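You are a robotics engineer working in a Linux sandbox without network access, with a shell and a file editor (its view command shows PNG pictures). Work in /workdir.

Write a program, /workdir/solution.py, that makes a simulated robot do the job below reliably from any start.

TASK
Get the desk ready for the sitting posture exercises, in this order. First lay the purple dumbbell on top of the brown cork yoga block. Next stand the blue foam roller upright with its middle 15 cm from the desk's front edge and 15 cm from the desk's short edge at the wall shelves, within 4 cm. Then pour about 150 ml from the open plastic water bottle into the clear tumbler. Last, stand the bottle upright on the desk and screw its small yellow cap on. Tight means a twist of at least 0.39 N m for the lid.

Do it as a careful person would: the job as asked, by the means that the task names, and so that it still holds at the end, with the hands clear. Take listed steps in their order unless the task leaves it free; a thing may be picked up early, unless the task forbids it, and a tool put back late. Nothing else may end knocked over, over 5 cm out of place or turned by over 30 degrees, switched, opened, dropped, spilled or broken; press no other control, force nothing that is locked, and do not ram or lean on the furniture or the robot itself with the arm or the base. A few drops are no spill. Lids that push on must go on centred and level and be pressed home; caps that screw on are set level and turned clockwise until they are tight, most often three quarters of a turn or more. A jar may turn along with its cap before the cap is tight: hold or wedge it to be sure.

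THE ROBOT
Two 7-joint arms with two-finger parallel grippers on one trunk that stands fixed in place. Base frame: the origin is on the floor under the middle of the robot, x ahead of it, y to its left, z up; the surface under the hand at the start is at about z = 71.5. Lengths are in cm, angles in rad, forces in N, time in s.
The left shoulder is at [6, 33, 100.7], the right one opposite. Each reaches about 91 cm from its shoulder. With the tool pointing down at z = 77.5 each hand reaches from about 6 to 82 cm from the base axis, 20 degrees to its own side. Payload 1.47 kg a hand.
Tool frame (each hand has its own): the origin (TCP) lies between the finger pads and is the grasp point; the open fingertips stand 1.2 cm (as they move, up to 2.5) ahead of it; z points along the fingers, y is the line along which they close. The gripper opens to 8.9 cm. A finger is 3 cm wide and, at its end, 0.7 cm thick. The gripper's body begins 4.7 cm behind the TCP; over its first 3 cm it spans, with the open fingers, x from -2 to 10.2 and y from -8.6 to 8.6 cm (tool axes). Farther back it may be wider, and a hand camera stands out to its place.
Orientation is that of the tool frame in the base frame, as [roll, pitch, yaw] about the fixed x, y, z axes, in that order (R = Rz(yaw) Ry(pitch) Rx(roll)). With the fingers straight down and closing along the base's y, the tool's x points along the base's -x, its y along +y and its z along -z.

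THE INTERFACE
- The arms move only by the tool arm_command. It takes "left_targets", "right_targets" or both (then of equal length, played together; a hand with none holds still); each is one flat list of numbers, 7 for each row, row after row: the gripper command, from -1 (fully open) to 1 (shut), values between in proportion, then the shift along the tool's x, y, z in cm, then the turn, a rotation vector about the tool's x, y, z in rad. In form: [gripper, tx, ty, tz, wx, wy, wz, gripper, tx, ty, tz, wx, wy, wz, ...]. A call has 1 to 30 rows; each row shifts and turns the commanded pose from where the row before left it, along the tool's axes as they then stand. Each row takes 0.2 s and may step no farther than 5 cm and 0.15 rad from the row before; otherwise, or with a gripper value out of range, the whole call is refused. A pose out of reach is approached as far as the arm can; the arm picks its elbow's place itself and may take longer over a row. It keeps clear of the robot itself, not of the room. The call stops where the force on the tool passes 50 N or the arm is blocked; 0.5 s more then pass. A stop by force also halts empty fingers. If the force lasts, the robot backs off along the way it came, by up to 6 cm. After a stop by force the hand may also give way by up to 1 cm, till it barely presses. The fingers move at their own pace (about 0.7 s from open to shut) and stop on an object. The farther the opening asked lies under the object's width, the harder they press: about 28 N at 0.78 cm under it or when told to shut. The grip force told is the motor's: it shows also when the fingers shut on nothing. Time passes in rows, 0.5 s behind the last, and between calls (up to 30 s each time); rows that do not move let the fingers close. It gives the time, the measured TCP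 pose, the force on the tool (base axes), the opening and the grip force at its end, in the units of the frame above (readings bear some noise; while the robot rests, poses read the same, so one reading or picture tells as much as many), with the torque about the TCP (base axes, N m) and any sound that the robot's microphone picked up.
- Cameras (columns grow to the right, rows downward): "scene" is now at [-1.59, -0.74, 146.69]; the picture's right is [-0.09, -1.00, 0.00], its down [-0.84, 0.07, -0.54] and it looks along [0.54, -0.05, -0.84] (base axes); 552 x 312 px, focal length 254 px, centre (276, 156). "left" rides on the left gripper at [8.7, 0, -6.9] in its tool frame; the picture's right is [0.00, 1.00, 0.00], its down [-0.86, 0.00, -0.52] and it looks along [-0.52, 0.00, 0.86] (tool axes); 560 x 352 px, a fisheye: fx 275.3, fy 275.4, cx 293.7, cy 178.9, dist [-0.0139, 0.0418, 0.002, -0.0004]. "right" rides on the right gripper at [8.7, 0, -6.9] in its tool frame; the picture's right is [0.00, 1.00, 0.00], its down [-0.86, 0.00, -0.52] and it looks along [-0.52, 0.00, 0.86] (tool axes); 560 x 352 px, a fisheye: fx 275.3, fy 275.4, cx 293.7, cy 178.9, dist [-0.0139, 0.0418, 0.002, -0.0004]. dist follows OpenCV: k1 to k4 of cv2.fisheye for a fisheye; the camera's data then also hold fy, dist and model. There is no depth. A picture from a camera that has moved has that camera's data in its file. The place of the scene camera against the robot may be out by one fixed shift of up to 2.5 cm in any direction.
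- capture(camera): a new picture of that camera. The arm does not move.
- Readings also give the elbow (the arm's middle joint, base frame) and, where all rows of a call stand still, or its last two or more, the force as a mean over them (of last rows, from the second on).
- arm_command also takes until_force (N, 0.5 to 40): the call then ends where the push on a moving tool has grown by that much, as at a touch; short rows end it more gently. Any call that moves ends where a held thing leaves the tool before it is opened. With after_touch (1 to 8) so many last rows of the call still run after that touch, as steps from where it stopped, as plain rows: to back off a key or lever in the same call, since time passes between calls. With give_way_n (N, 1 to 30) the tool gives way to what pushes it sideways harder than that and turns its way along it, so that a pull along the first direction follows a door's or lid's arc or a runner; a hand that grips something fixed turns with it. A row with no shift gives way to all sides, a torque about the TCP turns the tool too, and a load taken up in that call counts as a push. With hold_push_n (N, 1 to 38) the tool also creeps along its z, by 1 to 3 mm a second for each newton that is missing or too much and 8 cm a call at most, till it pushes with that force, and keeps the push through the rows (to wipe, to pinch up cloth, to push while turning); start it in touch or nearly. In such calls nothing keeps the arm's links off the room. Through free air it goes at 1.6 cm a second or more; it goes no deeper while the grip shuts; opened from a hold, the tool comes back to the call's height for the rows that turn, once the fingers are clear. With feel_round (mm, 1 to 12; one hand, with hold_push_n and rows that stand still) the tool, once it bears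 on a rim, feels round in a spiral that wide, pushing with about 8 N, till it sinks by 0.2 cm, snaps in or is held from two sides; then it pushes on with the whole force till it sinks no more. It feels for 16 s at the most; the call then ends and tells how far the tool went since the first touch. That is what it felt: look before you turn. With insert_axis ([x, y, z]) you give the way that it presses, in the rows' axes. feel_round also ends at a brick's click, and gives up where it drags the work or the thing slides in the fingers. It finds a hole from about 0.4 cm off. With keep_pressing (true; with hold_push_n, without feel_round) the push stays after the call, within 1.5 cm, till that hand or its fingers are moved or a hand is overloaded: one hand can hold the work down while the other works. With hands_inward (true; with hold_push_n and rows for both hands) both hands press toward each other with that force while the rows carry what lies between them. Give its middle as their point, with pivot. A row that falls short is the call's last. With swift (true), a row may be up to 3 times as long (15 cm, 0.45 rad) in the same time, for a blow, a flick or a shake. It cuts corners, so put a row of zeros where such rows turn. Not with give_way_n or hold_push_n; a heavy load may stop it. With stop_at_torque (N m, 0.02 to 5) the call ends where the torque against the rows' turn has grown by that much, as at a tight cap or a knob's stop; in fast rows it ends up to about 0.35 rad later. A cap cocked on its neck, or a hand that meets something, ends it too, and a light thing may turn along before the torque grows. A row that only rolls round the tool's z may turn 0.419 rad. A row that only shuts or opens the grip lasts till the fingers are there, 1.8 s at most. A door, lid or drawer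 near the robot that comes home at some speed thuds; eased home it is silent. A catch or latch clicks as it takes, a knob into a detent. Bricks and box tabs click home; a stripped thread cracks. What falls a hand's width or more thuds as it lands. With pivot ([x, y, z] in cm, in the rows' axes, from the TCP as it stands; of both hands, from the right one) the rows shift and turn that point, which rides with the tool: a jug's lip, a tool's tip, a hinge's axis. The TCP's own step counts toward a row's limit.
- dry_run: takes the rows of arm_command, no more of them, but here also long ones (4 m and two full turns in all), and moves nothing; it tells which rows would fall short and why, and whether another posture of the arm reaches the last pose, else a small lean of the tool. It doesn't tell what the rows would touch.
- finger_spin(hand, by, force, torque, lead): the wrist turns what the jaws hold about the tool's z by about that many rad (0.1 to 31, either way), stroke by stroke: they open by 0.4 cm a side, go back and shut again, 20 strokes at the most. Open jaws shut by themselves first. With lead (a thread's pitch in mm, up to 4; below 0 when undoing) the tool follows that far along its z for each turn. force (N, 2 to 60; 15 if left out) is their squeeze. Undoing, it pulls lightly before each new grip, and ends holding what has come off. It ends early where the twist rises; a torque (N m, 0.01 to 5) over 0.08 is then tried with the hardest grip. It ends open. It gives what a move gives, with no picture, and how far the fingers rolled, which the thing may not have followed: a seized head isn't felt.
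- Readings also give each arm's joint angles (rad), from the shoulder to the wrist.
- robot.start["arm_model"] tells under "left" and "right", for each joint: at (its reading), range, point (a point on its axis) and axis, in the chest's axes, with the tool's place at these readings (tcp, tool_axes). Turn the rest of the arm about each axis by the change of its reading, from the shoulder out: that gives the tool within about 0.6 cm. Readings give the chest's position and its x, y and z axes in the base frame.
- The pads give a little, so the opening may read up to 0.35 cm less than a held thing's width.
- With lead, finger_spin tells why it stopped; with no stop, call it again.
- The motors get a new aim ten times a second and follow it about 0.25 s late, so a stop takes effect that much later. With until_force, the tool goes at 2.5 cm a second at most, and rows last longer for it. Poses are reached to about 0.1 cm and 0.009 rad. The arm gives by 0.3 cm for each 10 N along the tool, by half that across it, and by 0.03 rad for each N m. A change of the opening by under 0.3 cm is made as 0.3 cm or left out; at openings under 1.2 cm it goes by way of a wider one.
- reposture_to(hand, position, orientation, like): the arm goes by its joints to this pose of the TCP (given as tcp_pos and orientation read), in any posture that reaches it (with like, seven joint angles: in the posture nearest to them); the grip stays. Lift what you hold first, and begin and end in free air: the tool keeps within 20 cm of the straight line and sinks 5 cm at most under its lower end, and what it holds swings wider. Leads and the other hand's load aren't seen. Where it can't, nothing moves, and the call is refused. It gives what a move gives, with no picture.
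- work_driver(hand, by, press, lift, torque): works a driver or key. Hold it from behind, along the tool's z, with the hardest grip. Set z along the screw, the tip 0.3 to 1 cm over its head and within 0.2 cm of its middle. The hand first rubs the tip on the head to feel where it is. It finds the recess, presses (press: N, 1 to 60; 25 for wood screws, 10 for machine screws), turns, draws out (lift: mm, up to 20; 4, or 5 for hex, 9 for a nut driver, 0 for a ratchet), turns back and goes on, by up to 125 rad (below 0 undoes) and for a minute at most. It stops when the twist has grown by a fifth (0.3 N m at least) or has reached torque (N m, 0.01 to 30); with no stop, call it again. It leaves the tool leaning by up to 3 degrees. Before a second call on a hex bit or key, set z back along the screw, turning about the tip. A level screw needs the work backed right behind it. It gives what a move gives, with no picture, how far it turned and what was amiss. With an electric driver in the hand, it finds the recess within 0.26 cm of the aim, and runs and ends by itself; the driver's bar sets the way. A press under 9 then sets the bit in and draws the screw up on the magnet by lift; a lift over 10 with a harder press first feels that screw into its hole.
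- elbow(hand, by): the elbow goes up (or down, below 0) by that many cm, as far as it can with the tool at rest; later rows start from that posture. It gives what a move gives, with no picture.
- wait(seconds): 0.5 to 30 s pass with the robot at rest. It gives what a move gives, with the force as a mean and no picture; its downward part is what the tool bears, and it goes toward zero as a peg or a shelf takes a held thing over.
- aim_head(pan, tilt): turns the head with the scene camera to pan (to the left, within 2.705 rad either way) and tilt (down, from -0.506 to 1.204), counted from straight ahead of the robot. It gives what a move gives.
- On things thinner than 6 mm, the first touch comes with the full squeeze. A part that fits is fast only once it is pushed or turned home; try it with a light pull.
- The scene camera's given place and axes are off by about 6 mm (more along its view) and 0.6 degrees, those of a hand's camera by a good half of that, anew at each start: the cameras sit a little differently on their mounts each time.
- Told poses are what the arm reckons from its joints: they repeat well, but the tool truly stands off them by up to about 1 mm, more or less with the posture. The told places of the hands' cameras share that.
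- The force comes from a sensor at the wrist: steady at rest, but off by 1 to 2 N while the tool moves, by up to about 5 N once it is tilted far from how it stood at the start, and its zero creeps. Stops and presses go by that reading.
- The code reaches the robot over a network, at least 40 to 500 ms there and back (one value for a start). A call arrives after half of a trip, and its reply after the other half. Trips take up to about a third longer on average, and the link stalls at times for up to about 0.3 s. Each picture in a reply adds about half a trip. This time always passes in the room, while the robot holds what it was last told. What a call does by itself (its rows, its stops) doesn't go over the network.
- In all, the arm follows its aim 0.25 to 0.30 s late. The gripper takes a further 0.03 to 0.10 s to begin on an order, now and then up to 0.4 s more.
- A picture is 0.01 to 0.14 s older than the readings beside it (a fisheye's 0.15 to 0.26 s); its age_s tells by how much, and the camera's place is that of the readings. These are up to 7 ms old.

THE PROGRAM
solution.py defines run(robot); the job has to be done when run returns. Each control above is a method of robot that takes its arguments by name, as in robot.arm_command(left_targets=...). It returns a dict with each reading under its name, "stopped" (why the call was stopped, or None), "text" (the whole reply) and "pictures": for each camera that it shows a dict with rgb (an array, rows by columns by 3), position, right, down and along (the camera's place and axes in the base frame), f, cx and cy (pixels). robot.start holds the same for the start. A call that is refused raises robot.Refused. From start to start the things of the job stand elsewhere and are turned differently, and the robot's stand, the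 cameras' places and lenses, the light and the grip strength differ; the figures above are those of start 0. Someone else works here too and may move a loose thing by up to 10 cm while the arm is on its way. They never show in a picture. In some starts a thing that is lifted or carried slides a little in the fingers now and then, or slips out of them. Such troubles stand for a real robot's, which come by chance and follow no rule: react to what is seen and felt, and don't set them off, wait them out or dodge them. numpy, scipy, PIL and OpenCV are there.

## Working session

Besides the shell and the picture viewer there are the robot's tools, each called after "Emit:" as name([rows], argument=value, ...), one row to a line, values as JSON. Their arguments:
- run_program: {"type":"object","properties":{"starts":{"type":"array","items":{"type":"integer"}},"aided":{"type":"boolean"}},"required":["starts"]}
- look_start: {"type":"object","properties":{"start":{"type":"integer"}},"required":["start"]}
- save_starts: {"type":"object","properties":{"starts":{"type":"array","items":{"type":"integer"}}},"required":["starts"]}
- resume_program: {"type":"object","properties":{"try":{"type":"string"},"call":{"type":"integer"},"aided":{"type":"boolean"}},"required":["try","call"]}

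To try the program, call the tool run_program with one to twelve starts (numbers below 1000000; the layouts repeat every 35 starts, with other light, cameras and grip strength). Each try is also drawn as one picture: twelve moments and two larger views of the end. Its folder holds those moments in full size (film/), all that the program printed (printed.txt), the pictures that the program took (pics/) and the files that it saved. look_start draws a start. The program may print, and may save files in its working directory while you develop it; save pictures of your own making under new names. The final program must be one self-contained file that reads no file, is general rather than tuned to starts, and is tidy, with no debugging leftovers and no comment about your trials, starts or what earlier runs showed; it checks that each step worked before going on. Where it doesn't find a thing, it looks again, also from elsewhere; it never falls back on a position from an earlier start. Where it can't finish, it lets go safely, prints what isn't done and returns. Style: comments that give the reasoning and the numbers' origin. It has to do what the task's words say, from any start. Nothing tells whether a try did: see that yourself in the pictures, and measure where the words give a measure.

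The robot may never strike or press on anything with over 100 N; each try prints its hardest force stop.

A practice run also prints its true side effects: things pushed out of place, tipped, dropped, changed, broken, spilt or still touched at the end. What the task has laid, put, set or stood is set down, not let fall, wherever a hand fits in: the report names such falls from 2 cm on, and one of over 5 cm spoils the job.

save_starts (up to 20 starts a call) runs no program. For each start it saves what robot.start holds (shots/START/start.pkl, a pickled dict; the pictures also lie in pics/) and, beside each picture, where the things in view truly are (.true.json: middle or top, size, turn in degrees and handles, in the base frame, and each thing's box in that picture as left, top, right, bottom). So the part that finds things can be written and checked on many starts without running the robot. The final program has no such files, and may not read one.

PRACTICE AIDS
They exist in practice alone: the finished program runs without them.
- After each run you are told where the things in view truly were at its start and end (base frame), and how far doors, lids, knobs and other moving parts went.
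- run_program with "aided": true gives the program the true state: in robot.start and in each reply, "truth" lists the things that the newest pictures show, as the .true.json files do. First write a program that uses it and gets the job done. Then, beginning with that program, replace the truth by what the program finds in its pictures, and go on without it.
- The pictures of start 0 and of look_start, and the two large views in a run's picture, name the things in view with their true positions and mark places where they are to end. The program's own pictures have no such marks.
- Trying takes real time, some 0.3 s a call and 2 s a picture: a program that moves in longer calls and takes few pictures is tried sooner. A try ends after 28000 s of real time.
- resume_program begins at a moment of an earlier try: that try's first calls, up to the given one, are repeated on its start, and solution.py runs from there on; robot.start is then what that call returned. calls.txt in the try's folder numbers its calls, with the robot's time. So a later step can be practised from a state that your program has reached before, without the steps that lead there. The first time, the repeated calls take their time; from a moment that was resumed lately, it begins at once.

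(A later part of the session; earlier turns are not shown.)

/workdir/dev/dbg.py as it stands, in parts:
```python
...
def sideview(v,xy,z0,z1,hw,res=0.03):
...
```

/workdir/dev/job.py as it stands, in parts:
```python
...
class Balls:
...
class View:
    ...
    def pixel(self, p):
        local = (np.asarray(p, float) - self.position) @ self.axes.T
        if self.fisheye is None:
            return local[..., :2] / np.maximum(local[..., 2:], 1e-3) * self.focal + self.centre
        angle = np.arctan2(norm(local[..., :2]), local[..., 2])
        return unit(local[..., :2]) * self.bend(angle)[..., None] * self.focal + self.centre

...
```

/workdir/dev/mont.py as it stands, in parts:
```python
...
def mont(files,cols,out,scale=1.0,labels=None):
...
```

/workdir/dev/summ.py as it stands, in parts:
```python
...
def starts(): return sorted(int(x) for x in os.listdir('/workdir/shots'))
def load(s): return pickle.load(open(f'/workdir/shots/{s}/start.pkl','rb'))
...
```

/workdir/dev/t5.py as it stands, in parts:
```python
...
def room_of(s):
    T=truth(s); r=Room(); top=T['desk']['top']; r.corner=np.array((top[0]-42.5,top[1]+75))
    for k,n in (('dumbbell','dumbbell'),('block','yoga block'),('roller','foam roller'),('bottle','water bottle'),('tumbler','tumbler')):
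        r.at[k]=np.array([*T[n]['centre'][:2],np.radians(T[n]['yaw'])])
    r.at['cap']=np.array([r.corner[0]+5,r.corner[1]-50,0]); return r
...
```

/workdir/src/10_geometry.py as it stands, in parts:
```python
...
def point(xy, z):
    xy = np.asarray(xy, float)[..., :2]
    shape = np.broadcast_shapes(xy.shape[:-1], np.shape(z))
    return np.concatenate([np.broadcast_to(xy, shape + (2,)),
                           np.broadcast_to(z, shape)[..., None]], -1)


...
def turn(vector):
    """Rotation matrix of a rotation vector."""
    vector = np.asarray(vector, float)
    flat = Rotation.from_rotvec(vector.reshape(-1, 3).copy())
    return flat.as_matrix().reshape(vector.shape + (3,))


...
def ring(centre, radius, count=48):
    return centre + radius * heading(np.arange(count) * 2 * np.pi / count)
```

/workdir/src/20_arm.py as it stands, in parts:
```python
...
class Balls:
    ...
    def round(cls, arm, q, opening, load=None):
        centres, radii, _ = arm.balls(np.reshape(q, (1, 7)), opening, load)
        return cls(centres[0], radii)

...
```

Emit:
run_program(starts=[0,3], aided=true)

```text
start 0: the program ran to its end; ended at 249 s after 146 calls; force stops 0; side effects: none; picture: runs/014_start0/film.png
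truly, at the start (base frame, cm): dumbbell middle [37.0, 3.0, 74.1], turned 0.0 degrees; yoga block middle [58.4, 35.2, 75.2], turned -59.0 degrees; foam roller middle [37.0, 15.0, 86.5], turned -90.0 degrees; desk top [66.5, -30.0, 71.5], turned -90.0 degrees; water bottle middle [32.2, -21.8, 82.1], turned -127.0 degrees; tumbler middle [39.4, -41.1, 76.1], turned -98.0 degrees; start key middle [55.7, -19.5, 75.1], slid to -0.0 (shut 0.0, open 0.2); timer dial middle [57.4, -11.6, 75.9], turned to 0.0 degrees (shut 0.0, open 270.0); stretch timer middle [57.0, -15.0, 73.3], turned -90.0 degrees; hourglass middle [68.5, -25.5, 77.7], turned -90.0 degrees
truly, at the end (base frame, cm): dumbbell middle [58.3, 35.2, 81.6], turned 127.0 degrees; yoga block middle [58.4, 35.2, 75.2], turned -59.0 degrees; foam roller middle [39.4, 30.2, 86.5], turned -92.0 degrees; desk top [66.5, -30.0, 71.5], turned -90.0 degrees; water bottle middle [36.0, -21.8, 82.1], turned -118.0 degrees; tumbler middle [39.4, -41.1, 76.1], turned -98.0 degrees; lid middle [36.0, -21.8, 92.5], turned 6.0 degrees; timer dial middle [57.4, -11.6, 75.9], turned to 0.0 degrees (shut 0.0, open 270.0); start key middle [55.7, -19.5, 75.1], slid to -0.0 (shut 0.0, open 0.2); stretch timer middle [57.0, -15.0, 73.3], turned -90.0 degrees; massage ball middle [61.0, 4.0, 75.2], turned -90.0 degrees; hourglass middle [68.5, -25.5, 77.7], turned -90.0 degrees; ball tray middle [61.0, 8.0, 73.0], turned -90.0 degrees; massage ball middle [61.0, 12.0, 75.2], turned -90.0 degrees
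truly, parts that move: start key slides from 0 (shut) to 2 (open) mm: -0 at the start, -0 to -0 on the way, -0 at the end; timer dial turns from 0 (shut) to 270 (open) degrees: 0 at the start, 0 to 0 on the way, 0 at the end; spray bottle trigger turns from 0 (shut) to 20 (open) degrees: -0 at the start, -0 to -0 on the way, -0 at the end; left pedal turns from 0 (shut) to 360 (open) degrees: -0 at the start, -0 to -0 on the way, -0 at the end
[11] no truth cap
[11] == lay_dumbbell
[11] plan Watch right (5.2, 2.5) [-3.14  1.11 42.    2.89] 0.3
[12] plan LayDumbbell left (6.5, 1.4) [-0.17  0.46 -0.02  2.06  0.1   6.61 -4.91  0.  ] 1.6
[12] plan Watch right (9.6, 2.5) [-1.14  0.7  65.96  1.36] 0.3
[41] weight 9.5 width 2.88
   [50] arm_command stopped in row 14 (left hand): the force on the tool changed by as much as was asked; the 
[50] lowered to 0.57
[55] == stand_roller
[55] plan StandRoller left (1.3, 2.5) [-0.06  0.17 -0.02  1.6  -1.9  -0.02  0.07] 2.6
[55] plan Watch right (10.4, 2.5) [-1.57  0.1  73.75 -0.18] 0.3
REFUSED reposture_to it found no way there; nothing moved
REFUSED reposture_to it found no way there; nothing moved
[81] weight 6.28 width 2.09
   [88] arm_command stopped in row 12 (left hand): the force on the tool changed by as much as was asked; the 
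[88] lowered to 0.02
[92] == pour
[92] plan Pour left (3.4, 2.2) [-0.88  0.02 -0.06  1.36 -1.6   3.72] 2.6
[92] plan Watch right (4.2, 2.5) [-2.18  0.55 30.19  0.42] 0.7
[121] weight 3.17 width 5.9
[127] weight 2.82 width 5.9
[127] fill 267.3469387755102
[140] tilt 92.35900494670481
[148] adapt StandBottle None [ 5.6  11.83  0.2   0.13 -1.59]
   [154] arm_command stopped in row 13 (left hand): the force on the tool changed by as much as was asked; the 
[154] lowered to 0.44
[159] == screw_cap_on
[159] plan PutCapOn right (2.5, 2.5) [ 2.21 -0.02] 4.4
[159] plan Watch left (3.7, 2.5) [ 0.83  0.5  28.   -0.48] 0.5
[186] plan GripBottle left (3.6, 0.9) [-0.92  0.11] 1.1
[189] adapt GripBottle None [-0.57  0.2 ]
[202] cap to neck [0. 0. 0.]
   [205] arm_command stopped in row 7 (right hand): the force on the tool changed by as much as was asked; the 
[205] lowered to 0.34
seat 0.34097441648160043
felt 0.37097441648160157 None
   [239] finger_spin the twist at the wrist rose to the torque asked for
screw 4.555 True
The job is done.

start 3: the program ran to its end; ended at 227 s after 135 calls; force stops 0; side effects: none; picture: runs/014_start3/film.png
truly, at the start (base frame, cm): dumbbell middle [37.0, -2.0, 74.1], turned 0.0 degrees; yoga block middle [54.7, 27.8, 75.2], turned 94.0 degrees; foam roller middle [37.0, 10.0, 86.5], turned -90.0 degrees; desk top [66.5, -35.0, 71.5], turned -90.0 degrees; water bottle middle [44.3, -10.6, 82.1], turned -80.0 degrees; tumbler middle [45.4, -27.9, 76.1], turned -95.0 degrees; lid middle [29.0, -10.0, 72.1], turned -90.0 degrees
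truly, at the end (base frame, cm): dumbbell middle [54.7, 27.7, 81.6], turned 101.0 degrees; yoga block middle [54.7, 27.8, 75.2], turned 94.0 degrees; foam roller middle [39.2, 24.9, 86.5], turned -85.0 degrees; desk top [66.5, -35.0, 71.5], turned -90.0 degrees; water bottle middle [46.9, -6.0, 82.1], turned -39.0 degrees; tumbler middle [45.4, -27.9, 76.1], turned -95.0 degrees; lid middle [46.9, -6.0, 92.8], turned -90.0 degrees; massage ball middle [61.0, 7.0, 75.2], turned -90.0 degrees; massage ball middle [61.0, -1.0, 75.2], turned -90.0 degrees; ball tray middle [61.0, 3.0, 73.0], turned -90.0 degrees; resistance tube grip middle [69.8, 9.6, 72.8], turned -90.0 degrees; timer dial middle [57.5, -16.5, 75.9], turned to 0.0 degrees (shut 0.0, open 270.0); resistance tube middle [78.8, -4.3, 72.1]; stretch timer middle [57.0, -20.0, 73.3], turned -90.0 degrees; start key middle [55.7, -24.5, 75.1], slid to -0.0 (shut 0.0, open 0.2); resistance tube grip middle [87.8, 9.6, 72.8], turned -90.0 degrees
truly, parts that move: timer dial turns from 0 (shut) to 270 (open) degrees: 0 at the start, 0 to 0 on the way, 0 at the end; start key slides from 0 (shut) to 2 (open) mm: -0 at the start, -0 to -0 on the way, -0 at the end; left pedal turns from 0 (shut) to 360 (open) degrees: -0 at the start, -0 to -0 on the way, -0 at the end
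 left (11.8, 0.3) [-0.75  0.28 -0.48  2.11  0.14 12.04 -6.54 11.16] 1.4
[12] plan Watch right (8.3, 2.5) [-1.49  0.45 62.13 -0.26] 0.4
[34] adapt LayDumbbell near [-0.75  0.28 -0.48  2.36  0.12 11.77 -6.48 10.88]
[45] weight 10.05 width 2.87
   [56] arm_command stopped in row 17 (left hand): the force on the tool changed by as much as was asked; the 
[56] lowered to -0.01
[61] == stand_roller
[61] plan StandRoller left (1.1, 2.5) [ 0.49  0.55  0.08 -1.05  0.82 -0.   -0.04] 2.3
[61] plan Watch right (6.4, 2.5) [-2.34  0.35 45.   -1.91] 0.3
[83] weight 6.4 width 2.08
   [90] arm_command stopped in row 13 (left hand): the force on the tool changed by as much as was asked; the 
[90] lowered to -0.03
[95] == pour
[95] plan Pour left (4.4, 1.7) [ 0.8   0.02 -0.15 -1.38 -0.18  0.42] 2.1
[95] plan Watch right (4.3, 2.5) [-1.46  0.6  30.    1.28] 0.7
[123] weight 3.11 width 5.87
[129] weight 2.85 width 5.87
[129] fill 270.40816326530614
[146] tilt 92.21941969164224
[155] adapt StandBottle None [ 1.3  10.1   0.84 -0.45 -1.84]
   [162] arm_command stopped in row 15 (left hand): the force on the tool changed by as much as was asked; the 
[162] lowered to 0.12
[168] == screw_cap_on
[168] plan PutCapOn right (2.1, 2.5) [2.27 0.01] 4.1
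[168] plan Watch left (4.5, 2.5) [ 0.79  0.37 28.   -3.01] 0.5
[199] plan GripBottle left (3.9, 1.1) [1.52 0.13] 1.0
screw_cap_on: no route for the left arm; trying again
   [205] arm_command stopped in row 11 (right hand): the force on the tool changed by as much as was asked; the
[210] plan Watch right (5.3, 2.5) [ 1.05  1.26 42.    1.6 ] 0.3
[211] plan Watch right (5.3, 2.5) [-0.36  1.24 42.    1.06] 0.3
[213] plan PutCapOn right None None 0.7
screw_cap_on: no clear way for the right arm; trying again
[213] plan Watch right (5.2, 2.5) [ 0.67  1.38 42.19  2.01] 0.3
[216] plan Watch right (5.2, 2.5) [-0.1   1.31 42.37  1.31] 0.3
[218] plan PutCapOn right None None 0.7
screw_cap_on: no clear way for the right arm; trying again
[218] plan Watch right (5.2, 2.5) [-0.23  1.31 42.    1.21] 0.3
[220] plan Watch right (5.1, 2.5) [-0.24  1.29 42.    1.22] 0.3
[222] plan PutCapOn right None None 0.7
screw_cap_on: no clear way for the right arm; trying again
[222] plan Watch right (5.2, 2.5) [ 1.95  1.26 42.   -3.09] 0.3
[225] plan Watch right (5.2, 2.5) [ 2.08  1.4  42.   -3.14] 0.3
[226] plan PutCapOn right None None 0.6
screw_cap_on: no clear way for the right arm; trying again
Stopped: five attempts failed. Not done: the cap is not screwed on.
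```

View /workdir/runs/014_start0/film.png

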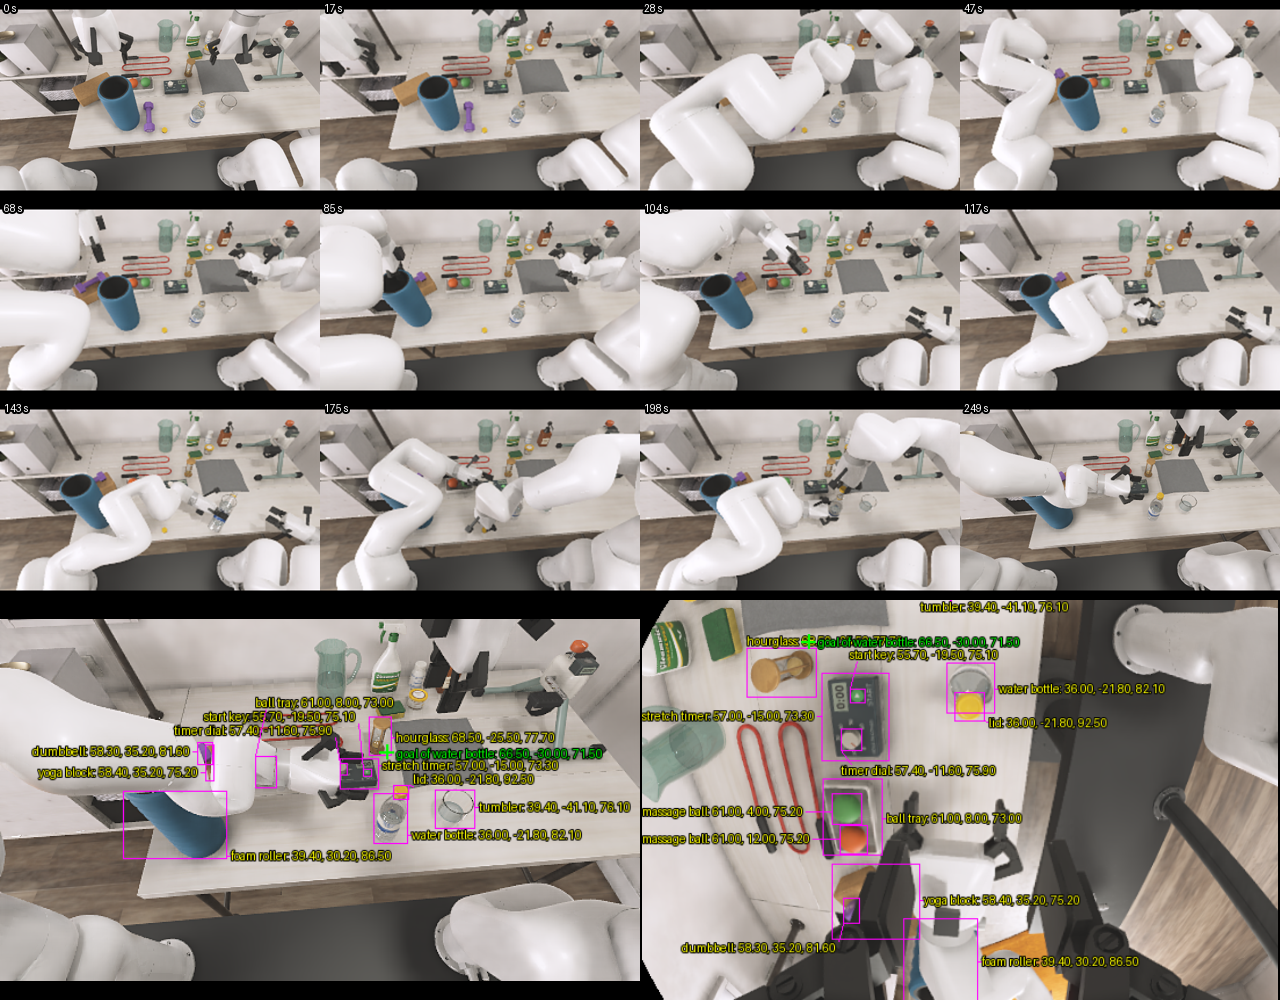

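```bash
cd /workdir && cat > dev/logs.py <<'E'
import sys,pickle,glob; sys.path.insert(0,'/workdir/dev')
from job import *; from mont import mont
np.set_printoptions(precision=2,suppress=True,linewidth=170)
NAMES={'dumbbell':'dumbbell','block':'yoga block','roller':'foam roller','bottle':'water bottle','tumbler':'tumbler','cap':'lid'}
def log(run): return pickle.load(open(f'/workdir/runs/{run}/log.pkl','rb'))
def runs(pat='*'): return sorted(f.split('/')[-2] for f in glob.glob(f'/workdir/runs/{pat}/log.pkl'))
def view(rec):
    v=View(rec['pic']); v.hide([Balls(*b) for b in rec['bodies']]); v.rec=rec; return v
def true(rec,name):
    t=rec['truth'].get(NAMES[name]); return None if t is None else np.array([*t['centre'][:2],np.radians(t['yaw']) if name in('dumbbell','block') else 0])
if __name__=='__main__':
    L=log(sys.argv[1]); sel=eval(sys.argv[2]) if len(sys.argv)>2 else range(len(L)); sc=float(sys.argv[3]) if len(sys.argv)>3 else 0.6
    sel=[i for i in sel if i<len(L)]
    mont([L[i]['pic']['rgb'][...,::-1].copy() for i in sel],max(1,int(1700/(560*sc))),'/workdir/tmp/a.png',sc,[f"{i} {L[i]['hand'][0]} {','.join(L[i]['uses'])[:25]} t{L[i]['clock']:.0f}" for i in sel])
E
python3 dev/logs.py 014_start0
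```

```text
(no output)
```

View /workdir/tmp/a.png

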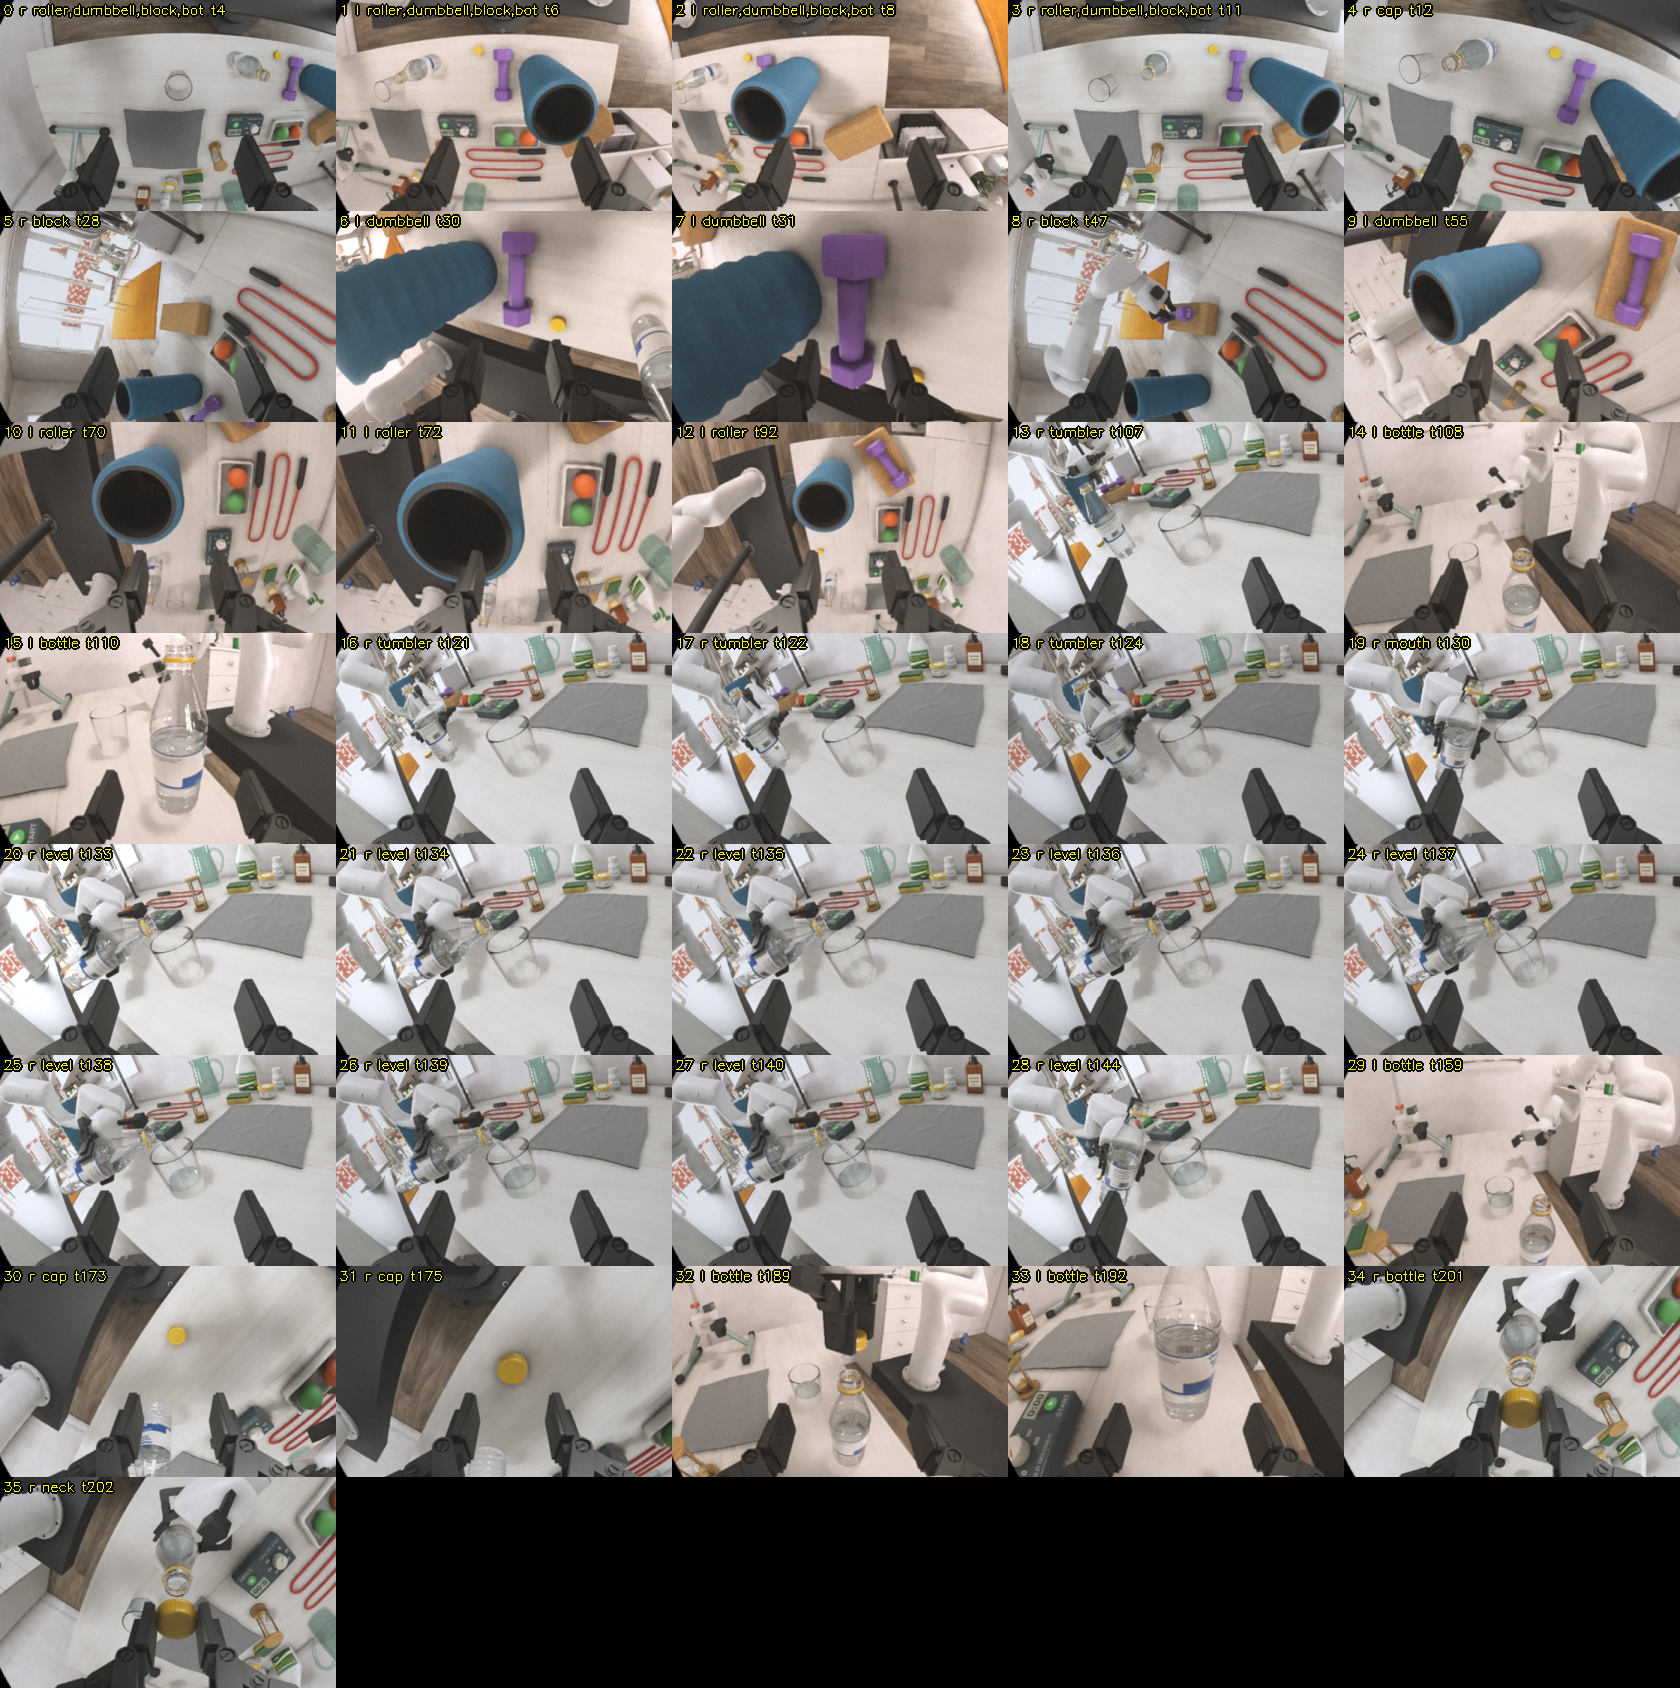

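```bash
cd /workdir && cat > dev/lv.py <<'E'
from logs import *; from dbg import sideview
ims=[];lab=[]
for r in sys.argv[1:]:
    L=log(r); idx=[x['i'] for x in L if 'level' in x['uses'] or 'mouth' in x['uses']]
    for i in [idx[0]]+idx[2:-1][::max(1,len(idx)//3)][:3]+idx[-2:]:
        v=view(L[i]); ims.append(sideview(v,true(L[i],'tumbler'),-3,14,5,0.037)); lab.append(f"{r} {i} {np.degrees(L[i]['tilt']):.1f}")
mont(ims,6,'/workdir/tmp/a.png',1,lab)
E
cd dev && python3 lv.py 014_start0 014_start3
```

```text
(no output)
```

View /workdir/tmp/a.png

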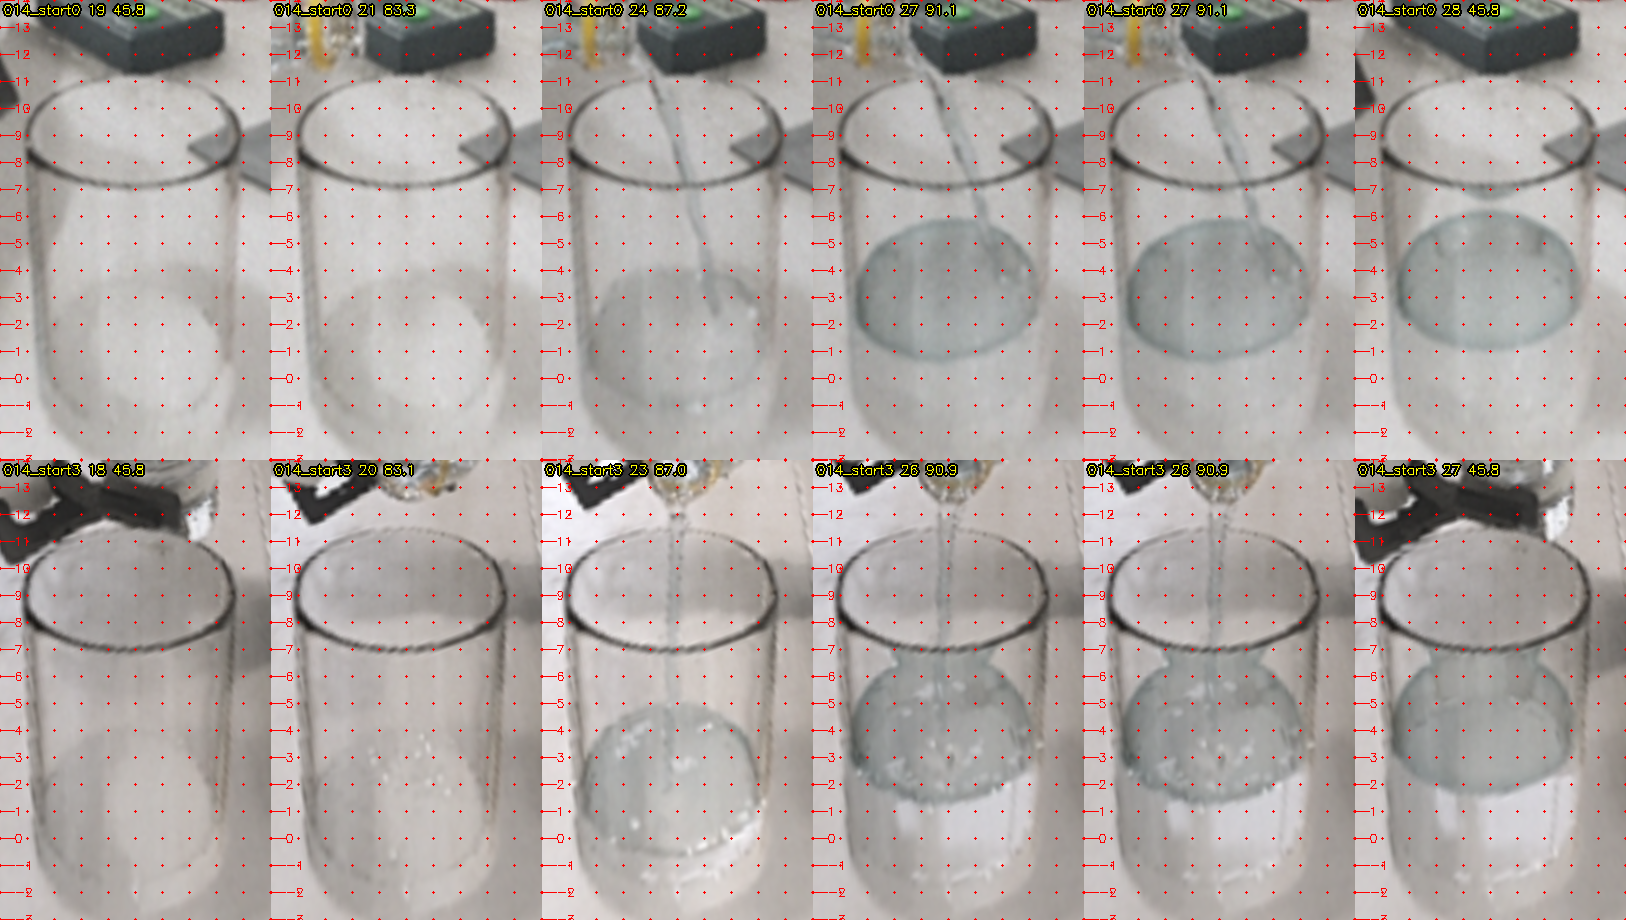

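```bash
cd /workdir/dev && cat > colstat.py <<'E'
from logs import *; from summ import *; from t5 import room_of
def white(rgb):
    px=rgb[::4,::4].reshape(-1,3).astype(float)+1
    px=px[(px.max(1)<250)]; px=px[px.sum(1)>np.percentile(px.sum(1),45)]
    w=np.median(px,0)
    for _ in range(2):
        t=np.log(px/w); px2=px[np.ptp(t,axis=1)<0.15]; w=np.median(px2,0)
    return w
S={}
def add(k,v,P,w):
    uv=np.round(v.pixel(P)).astype(int); ok=(uv>=0).all(1)&(uv[:,0]<560)&(uv[:,1]<352)&((P-v.position)@v.axes[2]>0)
    c=(v.rgb[uv[ok,1],uv[ok,0]].astype(float)+3)/(w+3)
    if len(c): S.setdefault(k,[]).append(np.c_[np.log(c[:,0]/c[:,1]),np.log(c[:,2]/c[:,1]),c.max(1)])
rng=np.random.default_rng(0)
W=[]
for s in starts():
    d=load(s); r=room_of(s)
    for h in('left','right'):
        v=View(d['pictures'][h]); w=white(v.rgb); W.append(w); U=lambda a,b,n=150:rng.uniform(a,b,n)
        b=r.at['block']; add('block',v,point(b,79.)+np.c_[U(-10,10),U(-5,5),U(-5,0)]@turn(UP*b[2]).T,w)
        b=r.at['dumbbell']; add('bell',v,point(b,74.1)+np.c_[U(-8,8),U(-1,1),U(-1,1)]@turn(UP*b[2]).T,w)
        add('roller',v,point(r.at['roller'],0.)+np.c_[U(-4,4),U(-4,4),U(73,100)],w)
        add('cap',v,point(r.at['cap'],72.3)+np.c_[U(-.7,.7),U(-.7,.7),U(0,0.1)],w)
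        add('collar',v,ring(point(r.at['bottle'],71.5+19.8),1.5,100),w)
        add('label',v,point(r.at['bottle'],0.)+np.c_[U(-2,2),U(-2,2),U(78,83)],w)
        add('floor',v,np.c_[U(0,150),U(0,160),U(0,0.1)]*[1,1,1]+[0,r.corner[1]+20,0],w)
        add('desk',v,np.c_[U(3,25),U(-100,0),U(0,0.1)]+[*r.corner,71.5],w)
W=np.array(W); print(W.min(0),W.max(0),np.percentile(W[:,0]/W[:,1],[0,100]),np.percentile(W[:,2]/W[:,1],[0,100]))
ims=[]
for k,v in S.items():
    x=np.vstack(v); im=np.full((560,400,3),255,np.uint8)
    for a in np.arange(-1.5,1.01,0.5): cv2.line(im,(int((a+1.5)*160),0),(int((a+1.5)*160),560),(200,200,200) if a else (0,0,0))
    for b in np.arange(-2,1.51,0.5): cv2.line(im,(0,int((1.2-b)*160)),(400,int((1.2-b)*160)),(200,200,200) if b else (0,0,0))
    for a,b,l in x: cv2.circle(im,(int((a+1.5)*160),int((1.2-b)*160)),1,(255,0,0) if l<0.35 else (0,160,0) if l<0.7 else (0,0,255),-1)
    ims.append(im)
mont(ims,4,'/workdir/tmp/a.png',1,list(S))
E
python3 colstat.py
```

```text
[168. 161. 157.] [233. 227. 221.] [1.01 1.2 ] [0.86 1.03]
```

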